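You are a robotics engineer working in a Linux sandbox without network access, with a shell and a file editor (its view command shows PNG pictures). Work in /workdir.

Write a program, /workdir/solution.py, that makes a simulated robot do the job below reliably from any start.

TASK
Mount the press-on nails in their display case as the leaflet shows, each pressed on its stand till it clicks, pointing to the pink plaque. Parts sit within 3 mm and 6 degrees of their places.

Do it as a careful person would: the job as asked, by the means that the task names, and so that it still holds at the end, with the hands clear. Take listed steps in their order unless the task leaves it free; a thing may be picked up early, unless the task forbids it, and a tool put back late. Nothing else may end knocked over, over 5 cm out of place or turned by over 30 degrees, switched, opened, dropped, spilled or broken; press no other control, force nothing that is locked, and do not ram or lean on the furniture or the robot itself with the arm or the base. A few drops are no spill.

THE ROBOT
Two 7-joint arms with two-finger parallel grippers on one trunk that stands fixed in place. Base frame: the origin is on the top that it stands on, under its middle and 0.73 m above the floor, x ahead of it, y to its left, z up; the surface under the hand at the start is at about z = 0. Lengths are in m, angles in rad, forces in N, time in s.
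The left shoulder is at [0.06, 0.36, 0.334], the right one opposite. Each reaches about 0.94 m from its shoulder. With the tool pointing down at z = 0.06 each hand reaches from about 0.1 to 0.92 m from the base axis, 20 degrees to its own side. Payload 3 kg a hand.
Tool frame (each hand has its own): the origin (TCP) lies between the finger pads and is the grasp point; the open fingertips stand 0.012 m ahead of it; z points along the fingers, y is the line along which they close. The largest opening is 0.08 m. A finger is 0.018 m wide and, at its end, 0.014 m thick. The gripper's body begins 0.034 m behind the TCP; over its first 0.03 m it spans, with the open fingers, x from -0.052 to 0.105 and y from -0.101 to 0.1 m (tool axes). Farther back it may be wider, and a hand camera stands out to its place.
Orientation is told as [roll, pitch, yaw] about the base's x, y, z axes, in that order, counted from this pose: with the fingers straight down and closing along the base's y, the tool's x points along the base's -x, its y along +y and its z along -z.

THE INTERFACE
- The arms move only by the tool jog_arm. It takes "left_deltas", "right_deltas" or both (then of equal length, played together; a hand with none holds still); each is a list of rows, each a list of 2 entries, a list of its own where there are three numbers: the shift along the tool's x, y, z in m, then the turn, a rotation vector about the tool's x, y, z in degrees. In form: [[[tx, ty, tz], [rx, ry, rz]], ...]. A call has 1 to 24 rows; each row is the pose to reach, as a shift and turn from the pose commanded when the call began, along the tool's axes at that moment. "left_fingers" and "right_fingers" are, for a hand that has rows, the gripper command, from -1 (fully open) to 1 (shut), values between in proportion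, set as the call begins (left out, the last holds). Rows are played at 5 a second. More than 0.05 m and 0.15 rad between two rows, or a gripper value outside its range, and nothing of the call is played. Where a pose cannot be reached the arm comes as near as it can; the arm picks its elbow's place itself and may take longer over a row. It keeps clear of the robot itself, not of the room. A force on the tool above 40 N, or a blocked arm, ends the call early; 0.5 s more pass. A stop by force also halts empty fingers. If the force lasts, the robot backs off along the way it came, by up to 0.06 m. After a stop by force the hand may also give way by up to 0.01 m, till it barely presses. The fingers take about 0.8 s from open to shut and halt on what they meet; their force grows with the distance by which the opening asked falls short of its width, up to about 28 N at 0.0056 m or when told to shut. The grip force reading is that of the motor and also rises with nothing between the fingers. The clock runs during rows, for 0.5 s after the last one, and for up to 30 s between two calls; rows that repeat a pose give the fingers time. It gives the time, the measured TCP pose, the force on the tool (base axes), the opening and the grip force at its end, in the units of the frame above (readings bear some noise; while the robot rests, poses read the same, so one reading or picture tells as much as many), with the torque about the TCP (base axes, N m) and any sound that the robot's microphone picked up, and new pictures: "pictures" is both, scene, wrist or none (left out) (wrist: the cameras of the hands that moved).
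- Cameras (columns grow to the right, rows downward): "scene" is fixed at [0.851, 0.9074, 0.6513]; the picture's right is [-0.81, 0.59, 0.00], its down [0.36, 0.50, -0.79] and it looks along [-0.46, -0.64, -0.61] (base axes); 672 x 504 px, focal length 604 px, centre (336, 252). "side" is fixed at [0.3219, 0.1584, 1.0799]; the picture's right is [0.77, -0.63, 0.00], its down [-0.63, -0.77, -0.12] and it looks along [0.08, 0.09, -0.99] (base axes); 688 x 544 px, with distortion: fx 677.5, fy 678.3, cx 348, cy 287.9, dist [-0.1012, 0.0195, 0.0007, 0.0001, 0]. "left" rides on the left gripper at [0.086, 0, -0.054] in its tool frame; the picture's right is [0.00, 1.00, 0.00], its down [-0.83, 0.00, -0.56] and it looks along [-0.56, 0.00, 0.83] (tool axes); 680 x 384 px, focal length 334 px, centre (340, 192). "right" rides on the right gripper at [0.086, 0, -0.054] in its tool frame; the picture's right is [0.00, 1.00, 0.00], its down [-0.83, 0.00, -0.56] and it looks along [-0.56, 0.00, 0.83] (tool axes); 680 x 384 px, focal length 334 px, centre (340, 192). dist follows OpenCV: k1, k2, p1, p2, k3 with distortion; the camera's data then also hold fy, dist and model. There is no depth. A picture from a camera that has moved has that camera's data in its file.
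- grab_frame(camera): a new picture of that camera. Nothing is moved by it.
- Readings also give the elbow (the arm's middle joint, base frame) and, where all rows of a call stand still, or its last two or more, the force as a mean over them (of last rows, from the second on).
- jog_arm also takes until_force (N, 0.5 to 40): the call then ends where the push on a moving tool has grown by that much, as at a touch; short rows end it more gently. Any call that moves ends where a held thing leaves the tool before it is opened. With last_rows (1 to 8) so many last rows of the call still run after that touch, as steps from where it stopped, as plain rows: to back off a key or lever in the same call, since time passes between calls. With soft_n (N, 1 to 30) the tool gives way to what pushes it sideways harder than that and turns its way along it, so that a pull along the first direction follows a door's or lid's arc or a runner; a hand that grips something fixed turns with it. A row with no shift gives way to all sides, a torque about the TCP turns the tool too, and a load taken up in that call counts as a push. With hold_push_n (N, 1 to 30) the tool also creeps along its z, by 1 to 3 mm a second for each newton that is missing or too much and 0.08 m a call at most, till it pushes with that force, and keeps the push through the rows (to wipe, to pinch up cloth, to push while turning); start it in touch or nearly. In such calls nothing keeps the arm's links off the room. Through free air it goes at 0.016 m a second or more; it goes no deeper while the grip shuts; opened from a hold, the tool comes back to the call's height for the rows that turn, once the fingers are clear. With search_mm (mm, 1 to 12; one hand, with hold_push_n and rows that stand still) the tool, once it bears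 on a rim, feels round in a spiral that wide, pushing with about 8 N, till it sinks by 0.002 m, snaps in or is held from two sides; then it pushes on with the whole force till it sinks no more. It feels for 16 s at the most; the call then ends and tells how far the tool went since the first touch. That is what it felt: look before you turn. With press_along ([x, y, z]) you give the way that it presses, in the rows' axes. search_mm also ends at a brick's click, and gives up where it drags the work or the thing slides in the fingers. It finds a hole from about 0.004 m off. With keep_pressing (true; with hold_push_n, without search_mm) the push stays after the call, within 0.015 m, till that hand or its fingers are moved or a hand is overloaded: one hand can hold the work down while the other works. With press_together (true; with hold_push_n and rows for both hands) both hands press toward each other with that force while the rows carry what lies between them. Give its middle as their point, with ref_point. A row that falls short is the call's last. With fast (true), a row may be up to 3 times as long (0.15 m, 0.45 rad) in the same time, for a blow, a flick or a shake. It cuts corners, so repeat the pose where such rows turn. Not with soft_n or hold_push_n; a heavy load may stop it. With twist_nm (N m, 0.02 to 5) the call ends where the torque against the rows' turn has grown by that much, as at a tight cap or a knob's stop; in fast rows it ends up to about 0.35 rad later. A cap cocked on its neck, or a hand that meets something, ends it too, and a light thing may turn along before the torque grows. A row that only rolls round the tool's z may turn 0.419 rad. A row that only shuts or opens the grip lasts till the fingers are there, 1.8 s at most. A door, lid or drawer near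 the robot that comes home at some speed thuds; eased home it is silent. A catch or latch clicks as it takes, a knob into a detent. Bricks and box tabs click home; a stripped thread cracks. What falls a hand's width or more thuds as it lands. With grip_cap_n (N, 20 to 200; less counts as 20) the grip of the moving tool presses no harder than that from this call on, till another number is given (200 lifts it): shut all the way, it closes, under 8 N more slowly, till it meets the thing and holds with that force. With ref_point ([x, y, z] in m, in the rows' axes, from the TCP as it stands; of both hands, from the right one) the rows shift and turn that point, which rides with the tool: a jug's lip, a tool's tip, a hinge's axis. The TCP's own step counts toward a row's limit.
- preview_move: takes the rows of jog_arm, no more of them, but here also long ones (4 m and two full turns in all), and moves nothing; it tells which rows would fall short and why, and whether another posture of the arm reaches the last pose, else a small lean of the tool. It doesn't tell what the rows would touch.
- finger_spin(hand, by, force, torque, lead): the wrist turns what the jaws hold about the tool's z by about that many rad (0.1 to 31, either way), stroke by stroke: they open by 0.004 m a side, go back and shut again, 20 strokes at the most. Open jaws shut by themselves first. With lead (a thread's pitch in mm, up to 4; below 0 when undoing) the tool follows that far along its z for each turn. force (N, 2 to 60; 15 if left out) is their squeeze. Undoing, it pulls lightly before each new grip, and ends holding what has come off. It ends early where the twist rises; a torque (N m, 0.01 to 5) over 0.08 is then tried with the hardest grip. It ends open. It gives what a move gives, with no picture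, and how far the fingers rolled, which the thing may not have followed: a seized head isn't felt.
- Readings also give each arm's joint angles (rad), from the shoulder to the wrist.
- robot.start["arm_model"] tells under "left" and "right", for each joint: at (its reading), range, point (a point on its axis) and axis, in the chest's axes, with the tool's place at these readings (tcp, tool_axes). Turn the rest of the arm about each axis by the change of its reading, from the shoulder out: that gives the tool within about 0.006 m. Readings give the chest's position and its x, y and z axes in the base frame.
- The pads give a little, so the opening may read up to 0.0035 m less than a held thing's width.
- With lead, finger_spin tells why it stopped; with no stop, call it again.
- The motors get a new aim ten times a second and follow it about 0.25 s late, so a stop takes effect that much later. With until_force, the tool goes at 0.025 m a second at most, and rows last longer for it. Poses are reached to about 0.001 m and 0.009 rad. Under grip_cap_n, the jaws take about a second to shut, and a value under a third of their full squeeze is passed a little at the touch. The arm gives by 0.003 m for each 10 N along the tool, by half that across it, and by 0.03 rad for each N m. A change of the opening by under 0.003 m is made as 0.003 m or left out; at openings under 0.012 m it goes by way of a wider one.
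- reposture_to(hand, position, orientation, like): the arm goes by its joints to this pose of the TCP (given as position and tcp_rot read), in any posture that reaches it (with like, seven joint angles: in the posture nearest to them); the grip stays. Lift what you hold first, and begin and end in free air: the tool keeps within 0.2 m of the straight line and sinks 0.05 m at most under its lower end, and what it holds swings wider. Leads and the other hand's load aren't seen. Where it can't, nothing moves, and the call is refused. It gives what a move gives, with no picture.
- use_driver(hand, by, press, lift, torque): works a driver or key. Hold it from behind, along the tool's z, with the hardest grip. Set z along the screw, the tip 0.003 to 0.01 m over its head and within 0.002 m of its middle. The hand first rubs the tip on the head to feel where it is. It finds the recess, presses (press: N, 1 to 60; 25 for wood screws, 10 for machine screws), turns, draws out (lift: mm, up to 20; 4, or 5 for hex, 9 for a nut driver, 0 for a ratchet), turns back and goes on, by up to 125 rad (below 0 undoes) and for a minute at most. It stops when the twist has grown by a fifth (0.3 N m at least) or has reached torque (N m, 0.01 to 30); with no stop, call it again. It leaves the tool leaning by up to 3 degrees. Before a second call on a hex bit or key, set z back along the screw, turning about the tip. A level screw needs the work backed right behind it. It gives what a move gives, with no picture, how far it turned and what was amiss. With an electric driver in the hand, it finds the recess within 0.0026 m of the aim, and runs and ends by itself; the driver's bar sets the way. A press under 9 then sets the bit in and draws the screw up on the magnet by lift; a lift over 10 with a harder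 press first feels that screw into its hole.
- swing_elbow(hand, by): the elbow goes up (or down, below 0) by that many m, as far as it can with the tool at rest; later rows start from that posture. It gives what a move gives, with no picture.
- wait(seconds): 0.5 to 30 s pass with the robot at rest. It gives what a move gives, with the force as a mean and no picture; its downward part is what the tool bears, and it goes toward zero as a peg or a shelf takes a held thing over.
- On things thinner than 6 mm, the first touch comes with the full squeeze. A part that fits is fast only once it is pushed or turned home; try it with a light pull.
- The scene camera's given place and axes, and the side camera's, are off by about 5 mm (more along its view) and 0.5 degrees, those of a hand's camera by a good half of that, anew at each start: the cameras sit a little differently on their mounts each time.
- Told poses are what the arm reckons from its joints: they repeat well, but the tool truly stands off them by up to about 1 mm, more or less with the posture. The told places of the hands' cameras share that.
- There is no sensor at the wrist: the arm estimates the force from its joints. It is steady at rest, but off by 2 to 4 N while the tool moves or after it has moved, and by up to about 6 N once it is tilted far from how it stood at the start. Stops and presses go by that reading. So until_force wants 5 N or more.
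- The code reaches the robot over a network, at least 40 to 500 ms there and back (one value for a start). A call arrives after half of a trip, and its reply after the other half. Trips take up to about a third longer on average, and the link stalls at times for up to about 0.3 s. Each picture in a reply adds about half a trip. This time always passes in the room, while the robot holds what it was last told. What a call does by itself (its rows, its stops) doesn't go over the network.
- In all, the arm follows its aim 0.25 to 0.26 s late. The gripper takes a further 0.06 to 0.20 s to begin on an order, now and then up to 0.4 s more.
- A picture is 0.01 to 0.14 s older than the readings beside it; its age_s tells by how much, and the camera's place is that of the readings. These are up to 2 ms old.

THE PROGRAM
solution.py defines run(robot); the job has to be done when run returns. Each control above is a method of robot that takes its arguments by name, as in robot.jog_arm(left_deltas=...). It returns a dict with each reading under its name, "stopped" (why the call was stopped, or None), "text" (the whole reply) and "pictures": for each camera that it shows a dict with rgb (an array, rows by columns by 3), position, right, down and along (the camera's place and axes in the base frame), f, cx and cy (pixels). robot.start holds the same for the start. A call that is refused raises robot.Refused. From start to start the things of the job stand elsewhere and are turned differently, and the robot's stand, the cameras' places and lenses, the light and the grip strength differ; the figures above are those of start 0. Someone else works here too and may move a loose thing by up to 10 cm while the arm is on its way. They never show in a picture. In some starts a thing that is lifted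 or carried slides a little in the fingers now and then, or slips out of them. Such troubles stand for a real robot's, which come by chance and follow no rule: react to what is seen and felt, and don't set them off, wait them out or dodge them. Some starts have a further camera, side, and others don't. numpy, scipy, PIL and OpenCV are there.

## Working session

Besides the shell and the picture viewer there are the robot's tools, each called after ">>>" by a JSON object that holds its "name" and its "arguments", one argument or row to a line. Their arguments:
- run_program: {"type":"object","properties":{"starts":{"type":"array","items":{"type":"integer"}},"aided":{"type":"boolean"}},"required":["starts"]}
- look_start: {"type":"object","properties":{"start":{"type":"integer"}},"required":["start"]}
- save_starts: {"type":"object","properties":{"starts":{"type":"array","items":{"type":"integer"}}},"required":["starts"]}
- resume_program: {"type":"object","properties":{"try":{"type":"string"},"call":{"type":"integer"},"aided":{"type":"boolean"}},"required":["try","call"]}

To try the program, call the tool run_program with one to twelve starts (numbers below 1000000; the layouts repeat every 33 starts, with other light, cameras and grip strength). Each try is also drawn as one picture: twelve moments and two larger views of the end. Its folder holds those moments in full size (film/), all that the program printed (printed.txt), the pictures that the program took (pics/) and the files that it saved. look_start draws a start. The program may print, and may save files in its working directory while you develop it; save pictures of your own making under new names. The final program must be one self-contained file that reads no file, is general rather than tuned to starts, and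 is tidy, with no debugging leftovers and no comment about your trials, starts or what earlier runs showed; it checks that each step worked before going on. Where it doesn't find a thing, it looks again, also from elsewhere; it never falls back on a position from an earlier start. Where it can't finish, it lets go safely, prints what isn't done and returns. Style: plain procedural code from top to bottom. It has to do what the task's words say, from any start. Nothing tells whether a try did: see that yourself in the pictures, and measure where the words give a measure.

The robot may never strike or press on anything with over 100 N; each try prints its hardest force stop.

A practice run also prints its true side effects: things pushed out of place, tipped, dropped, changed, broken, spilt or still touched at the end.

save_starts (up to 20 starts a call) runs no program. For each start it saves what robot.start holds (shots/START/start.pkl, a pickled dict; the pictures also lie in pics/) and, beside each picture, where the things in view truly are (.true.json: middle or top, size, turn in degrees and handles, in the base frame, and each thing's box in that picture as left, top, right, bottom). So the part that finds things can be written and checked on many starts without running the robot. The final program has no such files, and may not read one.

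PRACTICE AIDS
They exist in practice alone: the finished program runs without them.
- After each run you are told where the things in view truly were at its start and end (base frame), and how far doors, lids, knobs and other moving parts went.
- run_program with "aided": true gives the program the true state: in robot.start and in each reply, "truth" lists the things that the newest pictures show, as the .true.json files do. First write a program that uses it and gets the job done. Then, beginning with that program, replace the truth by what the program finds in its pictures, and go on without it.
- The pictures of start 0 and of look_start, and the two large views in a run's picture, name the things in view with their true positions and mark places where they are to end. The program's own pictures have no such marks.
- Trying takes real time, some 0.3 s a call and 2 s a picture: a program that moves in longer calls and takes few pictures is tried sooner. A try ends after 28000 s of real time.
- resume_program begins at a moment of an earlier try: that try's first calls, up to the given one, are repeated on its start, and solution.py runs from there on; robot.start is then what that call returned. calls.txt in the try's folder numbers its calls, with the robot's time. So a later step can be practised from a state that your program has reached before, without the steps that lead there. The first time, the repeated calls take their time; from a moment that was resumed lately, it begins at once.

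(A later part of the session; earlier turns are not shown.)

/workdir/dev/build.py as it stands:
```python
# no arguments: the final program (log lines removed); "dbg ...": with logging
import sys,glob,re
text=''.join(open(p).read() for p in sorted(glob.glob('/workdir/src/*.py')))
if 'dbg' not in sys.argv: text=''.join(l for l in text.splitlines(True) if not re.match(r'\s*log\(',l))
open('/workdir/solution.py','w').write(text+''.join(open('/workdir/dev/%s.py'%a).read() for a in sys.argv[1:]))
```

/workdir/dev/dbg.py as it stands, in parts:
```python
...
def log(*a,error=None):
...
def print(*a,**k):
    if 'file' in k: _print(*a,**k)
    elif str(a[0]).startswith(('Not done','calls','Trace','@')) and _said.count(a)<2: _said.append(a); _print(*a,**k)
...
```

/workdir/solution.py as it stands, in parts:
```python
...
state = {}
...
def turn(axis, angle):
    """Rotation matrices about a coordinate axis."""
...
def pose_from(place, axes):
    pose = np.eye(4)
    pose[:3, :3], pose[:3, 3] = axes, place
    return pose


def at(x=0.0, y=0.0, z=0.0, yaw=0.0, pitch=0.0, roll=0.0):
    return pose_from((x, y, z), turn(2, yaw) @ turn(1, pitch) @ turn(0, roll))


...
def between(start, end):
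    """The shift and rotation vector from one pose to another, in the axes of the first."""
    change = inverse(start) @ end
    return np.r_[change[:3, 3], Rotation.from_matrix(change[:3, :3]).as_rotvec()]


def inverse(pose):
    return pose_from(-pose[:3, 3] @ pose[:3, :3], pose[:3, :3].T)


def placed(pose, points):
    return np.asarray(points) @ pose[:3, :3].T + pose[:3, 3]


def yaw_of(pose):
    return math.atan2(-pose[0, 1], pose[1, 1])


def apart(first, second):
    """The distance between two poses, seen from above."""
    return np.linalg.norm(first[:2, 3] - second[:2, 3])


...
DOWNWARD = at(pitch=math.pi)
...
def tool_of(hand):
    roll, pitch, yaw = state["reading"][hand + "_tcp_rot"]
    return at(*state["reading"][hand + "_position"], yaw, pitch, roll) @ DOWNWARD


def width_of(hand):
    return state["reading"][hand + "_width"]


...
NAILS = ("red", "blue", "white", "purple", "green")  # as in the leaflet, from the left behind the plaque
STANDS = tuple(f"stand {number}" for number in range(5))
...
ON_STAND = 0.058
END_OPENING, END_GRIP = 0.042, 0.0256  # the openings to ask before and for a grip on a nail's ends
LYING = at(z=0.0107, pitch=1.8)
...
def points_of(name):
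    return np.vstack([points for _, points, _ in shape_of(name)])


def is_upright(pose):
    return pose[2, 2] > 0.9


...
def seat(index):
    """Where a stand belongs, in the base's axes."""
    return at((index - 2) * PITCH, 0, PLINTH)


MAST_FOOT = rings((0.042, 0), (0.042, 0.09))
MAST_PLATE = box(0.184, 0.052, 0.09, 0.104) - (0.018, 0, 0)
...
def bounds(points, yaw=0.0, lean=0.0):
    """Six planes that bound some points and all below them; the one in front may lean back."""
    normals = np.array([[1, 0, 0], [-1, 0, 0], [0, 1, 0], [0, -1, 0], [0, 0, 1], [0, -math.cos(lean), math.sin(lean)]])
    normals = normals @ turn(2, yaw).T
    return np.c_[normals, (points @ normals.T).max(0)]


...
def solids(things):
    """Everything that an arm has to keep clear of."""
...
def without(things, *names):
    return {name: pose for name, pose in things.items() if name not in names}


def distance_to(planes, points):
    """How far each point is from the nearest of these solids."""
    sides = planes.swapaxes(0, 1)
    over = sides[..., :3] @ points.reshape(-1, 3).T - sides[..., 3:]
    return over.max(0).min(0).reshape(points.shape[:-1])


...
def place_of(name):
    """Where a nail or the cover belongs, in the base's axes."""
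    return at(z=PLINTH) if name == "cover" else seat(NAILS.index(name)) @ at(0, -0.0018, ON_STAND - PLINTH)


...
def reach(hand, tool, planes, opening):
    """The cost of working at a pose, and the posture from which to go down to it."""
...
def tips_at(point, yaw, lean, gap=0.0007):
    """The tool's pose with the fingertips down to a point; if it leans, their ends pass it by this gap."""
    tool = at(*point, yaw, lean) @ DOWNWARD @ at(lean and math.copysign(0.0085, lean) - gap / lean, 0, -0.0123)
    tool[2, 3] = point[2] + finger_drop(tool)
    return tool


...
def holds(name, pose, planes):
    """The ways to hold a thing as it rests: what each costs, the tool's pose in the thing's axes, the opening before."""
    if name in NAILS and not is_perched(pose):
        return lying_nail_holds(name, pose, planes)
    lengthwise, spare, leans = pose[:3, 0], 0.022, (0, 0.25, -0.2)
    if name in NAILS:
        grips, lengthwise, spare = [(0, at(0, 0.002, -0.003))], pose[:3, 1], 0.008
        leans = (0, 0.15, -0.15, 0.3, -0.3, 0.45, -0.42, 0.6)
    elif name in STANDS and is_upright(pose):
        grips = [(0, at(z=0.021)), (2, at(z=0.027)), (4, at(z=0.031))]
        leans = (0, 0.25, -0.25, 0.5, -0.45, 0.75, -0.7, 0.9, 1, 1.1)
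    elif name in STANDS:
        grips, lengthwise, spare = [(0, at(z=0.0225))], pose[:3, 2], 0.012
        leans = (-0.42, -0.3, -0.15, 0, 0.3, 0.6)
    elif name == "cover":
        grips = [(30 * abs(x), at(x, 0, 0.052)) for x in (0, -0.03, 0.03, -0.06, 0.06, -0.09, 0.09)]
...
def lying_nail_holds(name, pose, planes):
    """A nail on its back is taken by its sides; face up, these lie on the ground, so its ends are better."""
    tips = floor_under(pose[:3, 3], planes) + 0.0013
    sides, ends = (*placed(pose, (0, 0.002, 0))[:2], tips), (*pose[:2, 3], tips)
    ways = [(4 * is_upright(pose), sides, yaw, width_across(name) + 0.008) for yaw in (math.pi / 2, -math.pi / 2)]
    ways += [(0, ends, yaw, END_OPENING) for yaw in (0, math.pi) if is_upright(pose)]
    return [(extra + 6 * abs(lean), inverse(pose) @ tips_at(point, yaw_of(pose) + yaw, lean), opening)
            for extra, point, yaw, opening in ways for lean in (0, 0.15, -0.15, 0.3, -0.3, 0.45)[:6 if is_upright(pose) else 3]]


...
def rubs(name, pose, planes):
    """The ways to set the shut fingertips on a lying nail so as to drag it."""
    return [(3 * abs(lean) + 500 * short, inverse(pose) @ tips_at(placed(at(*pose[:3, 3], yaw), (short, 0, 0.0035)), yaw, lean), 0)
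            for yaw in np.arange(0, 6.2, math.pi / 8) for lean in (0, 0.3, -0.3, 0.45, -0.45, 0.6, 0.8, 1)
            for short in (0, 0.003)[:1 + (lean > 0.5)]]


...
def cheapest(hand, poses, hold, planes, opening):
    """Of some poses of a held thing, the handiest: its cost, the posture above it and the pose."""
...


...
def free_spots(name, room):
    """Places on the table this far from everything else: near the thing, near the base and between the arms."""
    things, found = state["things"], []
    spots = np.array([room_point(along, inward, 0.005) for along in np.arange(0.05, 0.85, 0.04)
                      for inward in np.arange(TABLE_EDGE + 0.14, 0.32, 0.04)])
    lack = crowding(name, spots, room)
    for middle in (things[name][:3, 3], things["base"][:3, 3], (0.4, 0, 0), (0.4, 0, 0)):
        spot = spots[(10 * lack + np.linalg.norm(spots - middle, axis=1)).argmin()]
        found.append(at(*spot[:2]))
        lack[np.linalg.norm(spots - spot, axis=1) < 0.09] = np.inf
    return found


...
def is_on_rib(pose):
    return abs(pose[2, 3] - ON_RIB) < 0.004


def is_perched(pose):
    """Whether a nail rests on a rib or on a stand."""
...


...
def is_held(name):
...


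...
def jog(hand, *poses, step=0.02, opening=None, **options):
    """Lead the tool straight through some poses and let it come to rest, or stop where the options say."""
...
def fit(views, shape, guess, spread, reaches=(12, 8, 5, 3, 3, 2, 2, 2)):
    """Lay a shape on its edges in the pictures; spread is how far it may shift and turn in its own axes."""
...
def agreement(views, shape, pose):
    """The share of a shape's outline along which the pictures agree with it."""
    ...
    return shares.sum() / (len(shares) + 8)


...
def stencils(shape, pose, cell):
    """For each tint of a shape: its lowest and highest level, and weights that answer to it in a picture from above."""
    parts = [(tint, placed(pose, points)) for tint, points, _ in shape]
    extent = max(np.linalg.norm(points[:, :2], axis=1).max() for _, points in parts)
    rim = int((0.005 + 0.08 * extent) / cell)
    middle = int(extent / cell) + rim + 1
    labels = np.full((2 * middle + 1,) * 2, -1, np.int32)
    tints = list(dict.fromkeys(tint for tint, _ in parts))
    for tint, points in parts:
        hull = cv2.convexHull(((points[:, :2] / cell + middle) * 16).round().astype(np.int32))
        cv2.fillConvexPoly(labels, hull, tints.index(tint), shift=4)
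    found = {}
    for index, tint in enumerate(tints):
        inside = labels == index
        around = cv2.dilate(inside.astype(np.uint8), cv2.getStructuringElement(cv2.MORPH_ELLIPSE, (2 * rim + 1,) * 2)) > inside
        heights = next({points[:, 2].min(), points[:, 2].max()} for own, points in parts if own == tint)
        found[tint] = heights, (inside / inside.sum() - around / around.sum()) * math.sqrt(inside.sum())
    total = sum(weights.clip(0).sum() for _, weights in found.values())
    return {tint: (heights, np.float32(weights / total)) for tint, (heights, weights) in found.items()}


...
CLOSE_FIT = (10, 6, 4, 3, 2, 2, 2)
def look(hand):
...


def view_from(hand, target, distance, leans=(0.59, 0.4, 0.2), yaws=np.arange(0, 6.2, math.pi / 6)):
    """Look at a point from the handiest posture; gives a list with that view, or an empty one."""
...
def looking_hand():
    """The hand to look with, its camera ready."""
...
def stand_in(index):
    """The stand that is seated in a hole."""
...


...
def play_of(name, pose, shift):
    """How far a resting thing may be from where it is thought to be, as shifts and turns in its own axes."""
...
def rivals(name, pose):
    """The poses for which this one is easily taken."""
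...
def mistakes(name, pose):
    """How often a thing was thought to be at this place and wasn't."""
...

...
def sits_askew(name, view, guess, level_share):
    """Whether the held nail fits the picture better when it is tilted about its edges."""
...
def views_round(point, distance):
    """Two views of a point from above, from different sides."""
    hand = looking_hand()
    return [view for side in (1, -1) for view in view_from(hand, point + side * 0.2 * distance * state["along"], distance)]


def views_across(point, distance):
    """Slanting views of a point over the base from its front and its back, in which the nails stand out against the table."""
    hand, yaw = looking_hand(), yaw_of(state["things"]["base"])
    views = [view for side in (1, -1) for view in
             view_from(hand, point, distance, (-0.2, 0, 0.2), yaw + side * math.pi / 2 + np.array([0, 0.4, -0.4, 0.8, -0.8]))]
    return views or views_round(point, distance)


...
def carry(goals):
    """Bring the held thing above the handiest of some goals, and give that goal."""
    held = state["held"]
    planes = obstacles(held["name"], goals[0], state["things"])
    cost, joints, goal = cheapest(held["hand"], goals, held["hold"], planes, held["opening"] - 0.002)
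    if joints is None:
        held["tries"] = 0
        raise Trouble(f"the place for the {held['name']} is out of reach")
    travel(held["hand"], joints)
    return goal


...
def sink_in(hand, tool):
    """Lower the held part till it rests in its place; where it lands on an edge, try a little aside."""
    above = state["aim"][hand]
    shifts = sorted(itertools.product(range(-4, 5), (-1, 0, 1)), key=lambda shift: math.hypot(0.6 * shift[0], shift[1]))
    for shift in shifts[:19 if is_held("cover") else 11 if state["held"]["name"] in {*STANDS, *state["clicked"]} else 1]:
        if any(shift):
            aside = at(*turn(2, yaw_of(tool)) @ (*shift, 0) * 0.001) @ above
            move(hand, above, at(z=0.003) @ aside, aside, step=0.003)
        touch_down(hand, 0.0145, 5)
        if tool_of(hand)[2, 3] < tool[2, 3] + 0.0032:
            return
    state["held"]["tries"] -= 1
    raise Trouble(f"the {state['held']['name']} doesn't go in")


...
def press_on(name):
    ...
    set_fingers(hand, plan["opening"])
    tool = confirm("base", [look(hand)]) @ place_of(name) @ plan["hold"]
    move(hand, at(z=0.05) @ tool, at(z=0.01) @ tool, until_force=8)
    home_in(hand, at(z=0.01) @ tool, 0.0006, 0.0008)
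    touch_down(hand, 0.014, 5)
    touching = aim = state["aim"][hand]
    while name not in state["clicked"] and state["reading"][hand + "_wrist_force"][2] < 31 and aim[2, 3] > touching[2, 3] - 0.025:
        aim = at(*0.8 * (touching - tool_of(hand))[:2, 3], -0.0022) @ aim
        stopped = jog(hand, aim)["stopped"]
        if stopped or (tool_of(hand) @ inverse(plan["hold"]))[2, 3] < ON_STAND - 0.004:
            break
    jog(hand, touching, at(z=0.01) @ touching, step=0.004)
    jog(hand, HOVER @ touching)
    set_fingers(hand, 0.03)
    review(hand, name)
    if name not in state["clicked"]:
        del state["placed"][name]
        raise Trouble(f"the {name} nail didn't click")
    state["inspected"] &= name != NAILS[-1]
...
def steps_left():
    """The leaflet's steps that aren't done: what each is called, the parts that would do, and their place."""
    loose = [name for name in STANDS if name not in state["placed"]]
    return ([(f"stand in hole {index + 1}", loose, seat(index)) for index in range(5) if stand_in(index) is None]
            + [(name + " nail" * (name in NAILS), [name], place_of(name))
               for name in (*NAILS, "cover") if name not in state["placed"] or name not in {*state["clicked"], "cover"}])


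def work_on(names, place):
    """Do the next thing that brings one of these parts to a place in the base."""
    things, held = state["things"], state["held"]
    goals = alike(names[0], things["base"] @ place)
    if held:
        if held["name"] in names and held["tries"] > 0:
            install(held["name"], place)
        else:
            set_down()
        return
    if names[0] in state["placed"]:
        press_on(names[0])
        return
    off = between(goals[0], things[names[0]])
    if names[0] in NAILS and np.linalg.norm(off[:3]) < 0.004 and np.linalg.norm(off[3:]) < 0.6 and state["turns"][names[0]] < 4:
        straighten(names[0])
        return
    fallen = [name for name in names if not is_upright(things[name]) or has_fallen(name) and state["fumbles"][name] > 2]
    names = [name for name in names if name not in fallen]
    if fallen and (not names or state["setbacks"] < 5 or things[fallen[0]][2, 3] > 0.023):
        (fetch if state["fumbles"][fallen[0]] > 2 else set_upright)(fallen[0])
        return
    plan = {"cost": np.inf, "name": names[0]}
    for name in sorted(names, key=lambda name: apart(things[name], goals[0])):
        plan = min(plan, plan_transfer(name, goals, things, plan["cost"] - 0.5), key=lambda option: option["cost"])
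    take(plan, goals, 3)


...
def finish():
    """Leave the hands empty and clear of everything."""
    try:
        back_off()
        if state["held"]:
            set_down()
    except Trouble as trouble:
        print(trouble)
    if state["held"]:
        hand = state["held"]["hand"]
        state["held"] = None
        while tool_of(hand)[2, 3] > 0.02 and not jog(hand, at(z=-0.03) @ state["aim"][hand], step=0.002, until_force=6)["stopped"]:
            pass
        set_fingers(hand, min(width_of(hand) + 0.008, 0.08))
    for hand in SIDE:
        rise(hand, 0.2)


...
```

```bash
cd /workdir && grep -n -E '^.{121,}$' src/*.py | grep -v -E ':\s*log\(' | sed 's#src/##'; cat dev/ed.py
```

```text
a_arm.py:77:    return [pose_from(pose[:3, 3], turn(2, yaw) @ pose[:3, :3]) for yaw in np.linspace(0, 2 * math.pi, count, endpoint=False)]
a_arm.py:165:        joints = joints - (motion @ np.linalg.inv(motion.swapaxes(1, 2) @ motion + 1e-6 * np.eye(6)))[..., 2] * depth / 4
b_things.py:115:    return [rib for nail, rib in state["ribs"].items() if not is_on_rib({**state["last seen"], **state["things"]}[nail])]
b_things.py:125:    found = [shelf, bounds(MAST_FOOT), bounds(MAST_PLATE)] + [bounds(placed(wall, block), yaw_of(wall)) for block in blocks]
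c_plan.py:82:    return 2 * points_of(name)[:, 0].max() if name in NAILS else {"cover": 0.054, "base": 0.0695, "rack": 0.004}.get(name, 0.012)
c_plan.py:91:    """The ways to hold a thing as it rests: what each costs, the tool's pose in the thing's axes, the opening before."""
c_plan.py:133:            for extra, point, yaw, opening in ways for lean in (0, 0.15, -0.15, 0.3, -0.3, 0.45)[:6 if is_upright(pose) else 3]]
c_plan.py:137:    """The box round a lying thing along some yaw: its least corner, at the height for the fingertips, its middle and its far corner."""
c_plan.py:152:        for along in [middle[0]] + [placed(pose, (0, 0, 0.003)) @ axes[:, 0]] * (name in STANDS and abs(math.sin(yaw)) < 0.6):
c_plan.py:170:    return [(3 * abs(lean) + 500 * short, inverse(pose) @ tips_at(placed(at(*pose[:3, 3], yaw), (short, 0, 0.0035)), yaw, lean), 0)
c_plan.py:185:            tool = at(*axes @ (low[0] - behind, middle[1] + aside, 0), way + quarter * math.pi / 2, lean) @ DOWNWARD @ at(z=-0.01)
c_plan.py:253:    """How much some places lack of this much room for a thing, and of a fair distance from the robot and the table's edge."""
c_plan.py:255:    return (np.maximum(room - distance_to(solids(without(state["things"], name)), spots), 0) + np.maximum(0.3 - feet, 0) / 2
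d_move.py:53:    return np.vstack([balls, np.insert(placed(inverse(held["hold"]), middles), 3, math.hypot(*(high - low)[1:]) / 2, 1)])
d_move.py:185:    """The joints stick, so go up and come down again till the tool is this close to a pose, along the fingers and across."""
e_see.py:33:        misfit = (off ** 2).sum(-1) / spread ** 2 + ((colour[..., 2].clip(darkest, lightest) - colour[..., 2]) / 0.12) ** 2
e_see.py:38:    likely["rim"] = total * ((cv2.morphologyEx(colour[..., 1], cv2.MORPH_BLACKHAT, np.ones((15, 15))) - 0.04) / 0.08).clip(0, 1)
e_see.py:208:        around = cv2.dilate(inside.astype(np.uint8), cv2.getStructuringElement(cv2.MORPH_ELLIPSE, (2 * rim + 1,) * 2)) > inside
f_find.py:68:    return next((name for name, place in state["placed"].items() if name in STANDS and apart(place, seat(index)) < 0.01), None)
f_find.py:115:                poses.append(at(z=floor + (0.003 if name in NAILS else 0 if is_upright(pose) else LYING[2, 3]) - pose[2, 3]) @ pose)
f_find.py:156:    fits = [fit(views, shape, guess, play_of(name, guess, shift), reaches) for pose in poses for guess in rivals(name, pose)]
f_find.py:158:    fits = sorted(((agreement(views, shape, pose) - 0.1 * mistakes(name, pose), pose) for pose in fits), key=lambda entry: -entry[0])
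f_find.py:218:    """Look for what isn't known, at last everywhere and from other sides; a small thing that has strayed gets a second look."""
f_find.py:259:    fits = [fit([view], shape, guess @ edge @ at(pitch=pitch, roll=roll), [0.0003, 0.001, 0.001, 0.15, 0.15, 0.05], CLOSE_FIT)
f_find.py:268:    """See how the held thing sits between the fingers, where it may have slid or swung unless it is held by its ends."""
f_find.py:274:            [0.003, 0.0003, 0.003, 0.002, 0.05, 0.005] if name == "cover" else [0.0003, 0.0008, 0.002, 0.02, 0.01, 0.05])
f_find.py:279:    changed = abs(view["width"] - held["width"]) > 0.00045 or max(shares) < 0.12 and name != "white" and not is_perched(held["rest"])
f_find.py:294:    return [view for side in (1, -1) for view in view_from(hand, point + side * 0.2 * distance * state["along"], distance)]
f_find.py:298:    """Slanting views of a point over the base from its front and its back, in which the nails stand out against the table."""
f_find.py:301:             view_from(hand, point, distance, (-0.2, 0, 0.2), yaw + side * math.pi / 2 + np.array([0, 0.4, -0.4, 0.8, -0.8]))]
g_job.py:6:    """Shut the fingers on a thing and give the opening asked; on a nail no further than needed, lest they ride up on it."""
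g_job.py:47:    if width_of(hand) < plan["asked"] + 0.0012 or plan["manner"] is holds and not -0.0045 < width_of(hand) - expected < 0.002:
g_job.py:126:        state["held"] = dict(held, hand=other, hold=ends, opening=END_OPENING, rest=np.eye(4), asked=END_GRIP, width=width_of(other))
g_job.py:155:    """Get a thing out of a tight spot into the open; one that has fallen is dragged, pushed or gripped anyhow, by turns."""
g_job.py:189:    """Turn a fallen nail over between the hands, or raise a fallen stand so far that it tips onto its foot when let go."""
g_job.py:236:    """Slide the empty base a little if that makes its holes much easier to reach; further only if one stays out of reach."""
g_job.py:296:    for shift in shifts[:19 if is_held("cover") else 11 if state["held"]["name"] in {*STANDS, *state["clicked"]} else 1]:
g_job.py:344:    while name not in state["clicked"] and state["reading"][hand + "_wrist_force"][2] < 31 and aim[2, 3] > touching[2, 3] - 0.025:
g_job.py:375:               for name in (*NAILS, "cover") if name not in state["placed"] or name not in {*state["clicked"], "cover"}])
g_job.py:392:    if names[0] in NAILS and np.linalg.norm(off[:3]) < 0.004 and np.linalg.norm(off[3:]) < 0.6 and state["turns"][names[0]] < 4:
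g_job.py:437:        while tool_of(hand)[2, 3] > 0.02 and not jog(hand, at(z=-0.03) @ state["aim"][hand], step=0.002, until_force=6)["stopped"]:
def sub(p,old,new):
    s=open(p).read(); assert s.count(old)==1,(p,old,s.count(old)); open(p,'w').write(s.replace(old,new))
def cut(p,a,b,new):
    s=open(p).read(); i=s.index(a); j=s.index(b,i); open(p,'w').write(s[:i]+new+s[j:])
A,B,C,D,E,F,G=['/workdir/src/%s.py'%n for n in 'a_arm b_things c_plan d_move e_see f_find g_job'.split()]
```

```bash
cd /workdir && cat > /tmp/e.py <<'EOF'
import sys; sys.path.insert(0,'/workdir/dev'); from ed import *
sub(A,'''    return [pose_from(pose[:3, 3], turn(2, yaw) @ pose[:3, :3]) for yaw in np.linspace(0, 2 * math.pi, count, endpoint=False)]''',
'''    return [pose_from(pose[:3, 3], turn(2, 2 * math.pi * index / count) @ pose[:3, :3]) for index in range(count)]''')
sub(A,'''        joints = joints - (motion @ np.linalg.inv(motion.swapaxes(1, 2) @ motion + 1e-6 * np.eye(6)))[..., 2] * depth / 4''',
'''        upward = (motion @ np.linalg.inv(motion.swapaxes(1, 2) @ motion + 1e-6 * np.eye(6)))[..., 2]
        joints = joints - upward * depth / 4''')
sub(B,'''    return [rib for nail, rib in state["ribs"].items() if not is_on_rib({**state["last seen"], **state["things"]}[nail])]''',
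'''    known = {**state["last seen"], **state["things"]}
    return [rib for nail, rib in state["ribs"].items() if not is_on_rib(known[nail])]''')
sub(B,'''    found = [shelf, bounds(MAST_FOOT), bounds(MAST_PLATE)] + [bounds(placed(wall, block), yaw_of(wall)) for block in blocks]''',
'''    found = [shelf, bounds(MAST_FOOT), bounds(MAST_PLATE)]
    found += [bounds(placed(wall, block), yaw_of(wall)) for block in blocks]''')
sub(C,'''    return 2 * points_of(name)[:, 0].max() if name in NAILS else {"cover": 0.054, "base": 0.0695, "rack": 0.004}.get(name, 0.012)''',
'''    if name in NAILS:
        return 2 * points_of(name)[:, 0].max()
    return {"stand": 0.012, "cover": 0.054, "base": 0.0695, "rack": 0.004}[name.split()[0]]''')
sub(C,'''"""The ways to hold a thing as it rests: what each costs, the tool's pose in the thing's axes, the opening before."""''',
'''"""The ways to hold a resting thing: what each costs, the tool's pose in the thing's axes, the opening before."""''')
sub(C,'''    return [(extra + 6 * abs(lean), inverse(pose) @ tips_at(point, yaw_of(pose) + yaw, lean), opening)
            for extra, point, yaw, opening in ways for lean in (0, 0.15, -0.15, 0.3, -0.3, 0.45)[:6 if is_upright(pose) else 3]]''',
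'''    leans = (0, 0.15, -0.15, 0.3, -0.3, 0.45) if is_upright(pose) else (0, 0.15, -0.15)
    return [(extra + 6 * abs(lean), inverse(pose) @ tips_at(point, yaw_of(pose) + yaw, lean), opening)
            for extra, point, yaw, opening in ways for lean in leans]''')
sub(C,'''"""The box round a lying thing along some yaw: its least corner, at the height for the fingertips, its middle and its far corner."""''',
'''"""The box round a lying thing along some yaw: least corner (at the fingertips' height), middle, far corner."""''')
sub(C,'''        for along in [middle[0]] + [placed(pose, (0, 0, 0.003)) @ axes[:, 0]] * (name in STANDS and abs(math.sin(yaw)) < 0.6):''',
'''        foot = [placed(pose, (0, 0, 0.003)) @ axes[:, 0]] if name in STANDS and abs(math.sin(yaw)) < 0.6 else []
        for along in [middle[0]] + foot:''')
sub(C,'''    return [(3 * abs(lean) + 500 * short, inverse(pose) @ tips_at(placed(at(*pose[:3, 3], yaw), (short, 0, 0.0035)), yaw, lean), 0)
''','''    return [(3 * abs(lean) + 500 * short,
             inverse(pose) @ tips_at(placed(at(*pose[:3, 3], yaw), (short, 0, 0.0035)), yaw, lean), 0)
''')
sub(C,"for short in (0, 0.003)[:1 + (lean > 0.5)]]","for short in ((0, 0.003) if lean > 0.5 else (0,))]")
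sub(C,'''            tool = at(*axes @ (low[0] - behind, middle[1] + aside, 0), way + quarter * math.pi / 2, lean) @ DOWNWARD @ at(z=-0.01)''',
'''            point = axes @ (low[0] - behind, middle[1] + aside, 0)
            tool = at(*point, way + quarter * math.pi / 2, lean) @ DOWNWARD @ at(z=-0.01)''')
sub(C,'''"""How much some places lack of this much room for a thing, and of a fair distance from the robot and the table's edge."""''',
'''"""What some places lack of this much room for a thing, and of a fair distance from the robot and the edge."""''')
sub(C,'''    return (np.maximum(room - distance_to(solids(without(state["things"], name)), spots), 0) + np.maximum(0.3 - feet, 0) / 2
''','''    free = distance_to(solids(without(state["things"], name)), spots)
    return (np.maximum(room - free, 0) + np.maximum(0.3 - feet, 0) / 2
''')
sub(D,'''    return np.vstack([balls, np.insert(placed(inverse(held["hold"]), middles), 3, math.hypot(*(high - low)[1:]) / 2, 1)])''',
'''    radius = math.hypot(*(high - low)[1:]) / 2
    return np.vstack([balls, np.insert(placed(inverse(held["hold"]), middles), 3, radius, 1)])''')
sub(D,'''"""The joints stick, so go up and come down again till the tool is this close to a pose, along the fingers and across."""''',
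'''"""The joints stick, so go up and come down till the tool is this close to a pose, along the pads and across."""''')
sub(E,'''        misfit = (off ** 2).sum(-1) / spread ** 2 + ((colour[..., 2].clip(darkest, lightest) - colour[..., 2]) / 0.12) ** 2''',
'''        beyond = colour[..., 2].clip(darkest, lightest) - colour[..., 2]
        misfit = (off ** 2).sum(-1) / spread ** 2 + (beyond / 0.12) ** 2''')
sub(E,'''    likely["rim"] = total * ((cv2.morphologyEx(colour[..., 1], cv2.MORPH_BLACKHAT, np.ones((15, 15))) - 0.04) / 0.08).clip(0, 1)''',
'''    green_line = cv2.morphologyEx(colour[..., 1], cv2.MORPH_BLACKHAT, np.ones((15, 15)))
    likely["rim"] = total * ((green_line - 0.04) / 0.08).clip(0, 1)''')
sub(E,'''    found = {}
    for index, tint in enumerate(tints):''','''    found, disc = {}, cv2.getStructuringElement(cv2.MORPH_ELLIPSE, (2 * rim + 1,) * 2)
    for index, tint in enumerate(tints):''')
sub(E,"cv2.dilate(inside.astype(np.uint8), cv2.getStructuringElement(cv2.MORPH_ELLIPSE, (2 * rim + 1,) * 2)) > inside","cv2.dilate(inside.astype(np.uint8), disc) > inside")
sub(F,'''    return next((name for name, place in state["placed"].items() if name in STANDS and apart(place, seat(index)) < 0.01), None)''',
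'''    seated = [name for name, place in state["placed"].items() if name in STANDS and apart(place, seat(index)) < 0.01]
    return seated[0] if seated else None''')
sub(F,'''                poses.append(at(z=floor + (0.003 if name in NAILS else 0 if is_upright(pose) else LYING[2, 3]) - pose[2, 3]) @ pose)''',
'''                height = 0.003 if name in NAILS else 0 if is_upright(pose) else LYING[2, 3]
                poses.append(at(z=floor + height - pose[2, 3]) @ pose)''')
sub(F,'''    fits = [fit(views, shape, guess, play_of(name, guess, shift), reaches) for pose in poses for guess in rivals(name, pose)]''',
'''    fits = [fit(views, shape, guess, play_of(name, guess, shift), reaches)
            for pose in poses for guess in rivals(name, pose)]''')
sub(F,'''    fits = sorted(((agreement(views, shape, pose) - 0.1 * mistakes(name, pose), pose) for pose in fits), key=lambda entry: -entry[0])''',
'''    fits = [(agreement(views, shape, pose) - 0.1 * mistakes(name, pose), pose) for pose in fits]
    fits.sort(key=lambda entry: -entry[0])''')
sub(F,'''"""Look for what isn't known, at last everywhere and from other sides; a small thing that has strayed gets a second look."""''',
'''"""Look for what isn't known, at last everywhere and from other sides; what has strayed gets a second look."""''')
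sub(F,'''    fits = [fit([view], shape, guess @ edge @ at(pitch=pitch, roll=roll), [0.0003, 0.001, 0.001, 0.15, 0.15, 0.05], CLOSE_FIT)''',
'''    play = [0.0003, 0.001, 0.001, 0.15, 0.15, 0.05]
    fits = [fit([view], shape, guess @ edge @ at(pitch=pitch, roll=roll), play, CLOSE_FIT)''')
sub(F,'''"""See how the held thing sits between the fingers, where it may have slid or swung unless it is held by its ends."""''',
'''"""See how the held thing sits in the fingers, where it may have slid or swung unless it is held by its ends."""''')
sub(F,'''[0.003, 0.0003, 0.003, 0.002, 0.05, 0.005] if name == "cover" else [0.0003''','''[0.003, 0.0003, 0.003, 0.002, 0.05, 0.005] if name == "cover" else
            [0.0003''')
sub(F,'''    changed = abs(view["width"] - held["width"]) > 0.00045 or max(shares) < 0.12 and name != "white" and not is_perched(held["rest"])
    if name in NAILS and state["askew"][name] < 2 and (sits_askew(name, view, guess, max(shares)) or changed):''',
'''    changed = abs(view["width"] - held["width"]) > 0.00045
    unlike = max(shares) < 0.12 and name != "white" and not is_perched(held["rest"])
    if name in NAILS and state["askew"][name] < 2 and (changed or unlike or sits_askew(name, view, guess, max(shares))):''')
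sub(F,'''    hand = looking_hand()
    return [view for side in (1, -1) for view in view_from(hand, point + side * 0.2 * distance * state["along"], distance)]''',
'''    hand, aside = looking_hand(), 0.2 * distance * state["along"]
    return view_from(hand, point + aside, distance) + view_from(hand, point - aside, distance)''')
cut(F,'''    """Slanting views of a point over the base''','''    return views or views_round''','''    """Slanting views from the base's front and back, in which the nails stand out against the table."""
    hand, yaws = looking_hand(), yaw_of(state["things"]["base"]) + np.array([0, 0.4, -0.4, 0.8, -0.8])
    views = [view for side in (1, -1)
             for view in view_from(hand, point, distance, (-0.2, 0, 0.2), yaws + side * math.pi / 2)]
''')
sub(G,'''"""Shut the fingers on a thing and give the opening asked; on a nail no further than needed, lest they ride up on it."""''',
'''"""Shut the fingers and give the opening asked; on a nail no further than needed, lest they ride up on it."""''')
sub(G,'''    if width_of(hand) < plan["asked"] + 0.0012 or plan["manner"] is holds and not -0.0045 < width_of(hand) - expected < 0.002:''',
'''    misfit = plan["manner"] is holds and not -0.0045 < width_of(hand) - expected < 0.002
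    if misfit or width_of(hand) < plan["asked"] + 0.0012:''')
sub(G,'''rest=np.eye(4), asked=END_GRIP, width=width_of(other))''','''rest=np.eye(4),
                             asked=END_GRIP, width=width_of(other))''')
sub(G,'''"""Get a thing out of a tight spot into the open; one that has fallen is dragged, pushed or gripped anyhow, by turns."""''',
'''"""Get a thing out of a tight spot; one that has fallen is dragged, pushed or gripped anyhow, by turns."""''')
sub(G,'''"""Turn a fallen nail over between the hands, or raise a fallen stand so far that it tips onto its foot when let go."""''',
'''"""Turn a fallen nail over between the hands, or raise a fallen stand so far that it tips onto its foot."""''')
sub(G,'''"""Slide the empty base a little if that makes its holes much easier to reach; further only if one stays out of reach."""''',
'''"""Slide the empty base a little if that makes its holes much easier to reach; further only if it has to be."""''')
sub(G,'''    for shift in shifts[:19 if is_held("cover") else 11 if state["held"]["name"] in {*STANDS, *state["clicked"]} else 1]:''',
'''    for shift in shifts[:19 if name == "cover" else 11 if name in STANDS or name in state["clicked"] else 1]:''')
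sub(G,'''    above = state["aim"][hand]
    shifts''','''    name, above = state["held"]["name"], state["aim"][hand]
    shifts''')
sub(G,'''f"the {state['held']['name']} doesn't go in"''','''f"the {name} doesn't go in"''')
sub(G,'''    while name not in state["clicked"] and state["reading"][hand + "_wrist_force"][2] < 31 and aim[2, 3] > touching[2, 3] - 0.025:
''','''    while name not in state["clicked"] and aim[2, 3] > touching[2, 3] - 0.025:
''')
sub(G,'''        stopped = jog(hand, aim)["stopped"]
''','''        reply = jog(hand, aim)
''')
sub(G,'''        if stopped or (tool_of(hand) @ inverse(plan["hold"]))[2, 3] < ON_STAND - 0.004:
''','''        gave_way = (tool_of(hand) @ inverse(plan["hold"]))[2, 3] < ON_STAND - 0.004
        if gave_way or reply["stopped"] or reply[hand + "_wrist_force"][2] >= 31:
''')
sub(G,'''    return ([(f"stand in hole {index + 1}", loose, seat(index)) for index in range(5) if stand_in(index) is None]
            + [(name + " nail" * (name in NAILS), [name], place_of(name))
               for name in (*NAILS, "cover") if name not in state["placed"] or name not in {*state["clicked"], "cover"}])''',
'''    mounted = state["clicked"] & set(state["placed"])
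    steps = [(f"stand in hole {index + 1}", loose, seat(index)) for index in range(5) if stand_in(index) is None]
    steps += [(f"{name} nail", [name], place_of(name)) for name in NAILS if name not in mounted]
    return steps if "cover" in state["placed"] else steps + [("cover", ["cover"], place_of("cover"))]''')
sub(G,'''    off = between(goals[0], things[names[0]])
    if names[0] in NAILS and np.linalg.norm(off[:3]) < 0.004 and np.linalg.norm(off[3:]) < 0.6 and state["turns"][names[0]] < 4:''',
'''    shift, twist = np.linalg.norm(between(goals[0], things[names[0]]).reshape(2, 3), axis=1)
    if names[0] in NAILS and shift < 0.004 and twist < 0.6 and state["turns"][names[0]] < 4:''')
sub(G,'''        while tool_of(hand)[2, 3] > 0.02 and not jog(hand, at(z=-0.03) @ state["aim"][hand], step=0.002, until_force=6)["stopped"]:
            pass
''','''        for _ in range(int(tool_of(hand)[2, 3] / 0.03) + 1):
            if jog(hand, at(z=-0.03) @ state["aim"][hand], step=0.002, until_force=6)["stopped"]:
                break
''')
sub(G,'''    except Trouble as trouble:
        print(trouble)''','''    except (Trouble, state["robot"].Refused) as trouble:
        print(trouble)''')
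sub(G,'''    cost, joints, goal = cheapest(held["hand"], goals, held["hold"], planes, held["opening"] - 0.002)
    log("carry cost %.1f" % cost)''','''    _, joints, goal = cheapest(held["hand"], goals, held["hold"], planes, held["opening"] - 0.002)
    log("carry cost %.1f" % _)''')
sub(C,'''(things[name][:3, 3], things["base"][:3, 3], (0.4, 0, 0), (0.4, 0, 0))''','''(things[name][:3, 3], things.get("base", things[name])[:3, 3], (0.4, 0, 0), (0.4, 0, 0))''')
EOF
python3 /tmp/e.py; grep -n -E '^.{121,}$' src/*.py | grep -v -E ':\s*log\(' | sed 's#src/##'; python3 dev/build.py && python3 -c "import ast;ast.parse(open('solution.py').read())"; python3 -m pyflakes solution.py 2>&1 | head -3; python3 dev/build.py dbg; cat dev/dbg.py | cut -c1-200 | head -70
```

```text
python3.13: No module named pyflakes
# ---- development only
import pickle, time, traceback
TRUE={'nail display base':'base','clear cover':'cover','leaflet':'leaflet','nail drying block':'rack'}
def short(t): return TRUE.get(t['name']) or (t['name'].split()[0] if 'tip' in t['name'] else 'stand' if t['name']=='nail stand' else t['name'])
class Logged:
    def __init__(s,r): s.r=r; s.start=r.start; s.Refused=r.Refused; s.n=0; s.pic=0; s.f=open('log.txt','w'); s.truth=r.start.get('truth') or []; s.views=[]
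    def __getattr__(s,name):
        def f(**kw):
            s.n+=1
            a={k:((len(v),np.round(v[-1],4).tolist()) if k.endswith('deltas') else np.round(v,3).tolist() if isinstance(v,(list,float)) else v) for k,v in kw.items() if k not in('hand','orientation')}
            try: r=getattr(s.r,name)(**kw)
            except s.Refused as e:
                print(s.n,name,a,'REFUSED',e,file=s.f,flush=True); raise
            h='left' if 'left' in str(kw) else 'right'
            extra=[l for l in r['text'].split('\n') if not l.startswith(('left_','left e','left j','right_','right e','right j','chest','time','stops so'))]
            if name=='grab_frame':
                s.pic+=1; print(s.n,'picture',s.pic,h,file=s.f,flush=True)
                if 'truth' in r: s.truth=r['truth']+[t for t in s.truth if t['name'] not in [u['name'] for u in r['truth']]]
                s.views.append(dict(n=s.n,hand=h,reading={k:v for k,v in state['reading'].items() if k not in('pictures','text','truth')},truth=r.get('truth'),**{k:pickle.loads(pickle.dumps(state[k]))
                pickle.dump(s.views,open('views.pkl','wb'))
            else: print(s.n,name,h[0],a,'->',r.get('time'),r.get(h+'_position'),r.get(h+'_tcp_rot'),'F',r.get(h+'_wrist_force'),'w',r.get(h+'_width'),r.get(h+'_joint angles'),[e[:200] for e in extra],
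            return r
        return f
def fmt(a): return '[%.1f %.1f %.1f mm %.1f %.1f %.1f deg]'%(*a[:3]*1000,*np.degrees(a[3:])) if isinstance(a,np.ndarray) and a.shape==(6,) else np.round(a,4) if isinstance(a,(float,np.ndarray)) else a
def log(*a,error=None):
    a=[fmt(x) for x in a]
    if error and getattr(state['robot'],'truth',None):
        name,pose=error; pts=placed(pose,points_of(name)); c=pose[:3,3] if name in NAILS else placed(pose,(points_of(name).min(0)+points_of(name).max(0))/2)
        ts=[t for t in state['robot'].truth if short(t)==name.split()[0]]
        if ts:
            t=min(ts,key=lambda t:np.linalg.norm(c-t['centre'])); d=1000*(c-t['centre'])
            a.append('| err %.1f %.1f %.1f yaw %.0f tilt %.0f true tilt %s'%(*d,0 if name in STANDS else math.degrees(wrap(yaw_of(pose)-math.radians(t['yaw']))),math.degrees(math.acos(min(pose[2,2],1)
    print('#',*a,file=state['robot'].f,flush=True)
_run=run
import builtins; _print=builtins.print
_said=[]
def print(*a,**k):
    if 'file' in k: _print(*a,**k)
    elif str(a[0]).startswith(('Not done','calls','Trace','@')) and _said.count(a)<2: _said.append(a); _print(*a,**k)
def run(robot):
    t=time.time(); c=time.process_time(); r=Logged(robot)
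    try: _run(r)
    except Exception: print(traceback.format_exc()[-700:]); print(traceback.format_exc(),file=r.f,flush=True)
    print('calls',r.n,'pics',r.pic,'real %.0f cpu %.0f'%(time.time()-t,time.process_time()-c))
```

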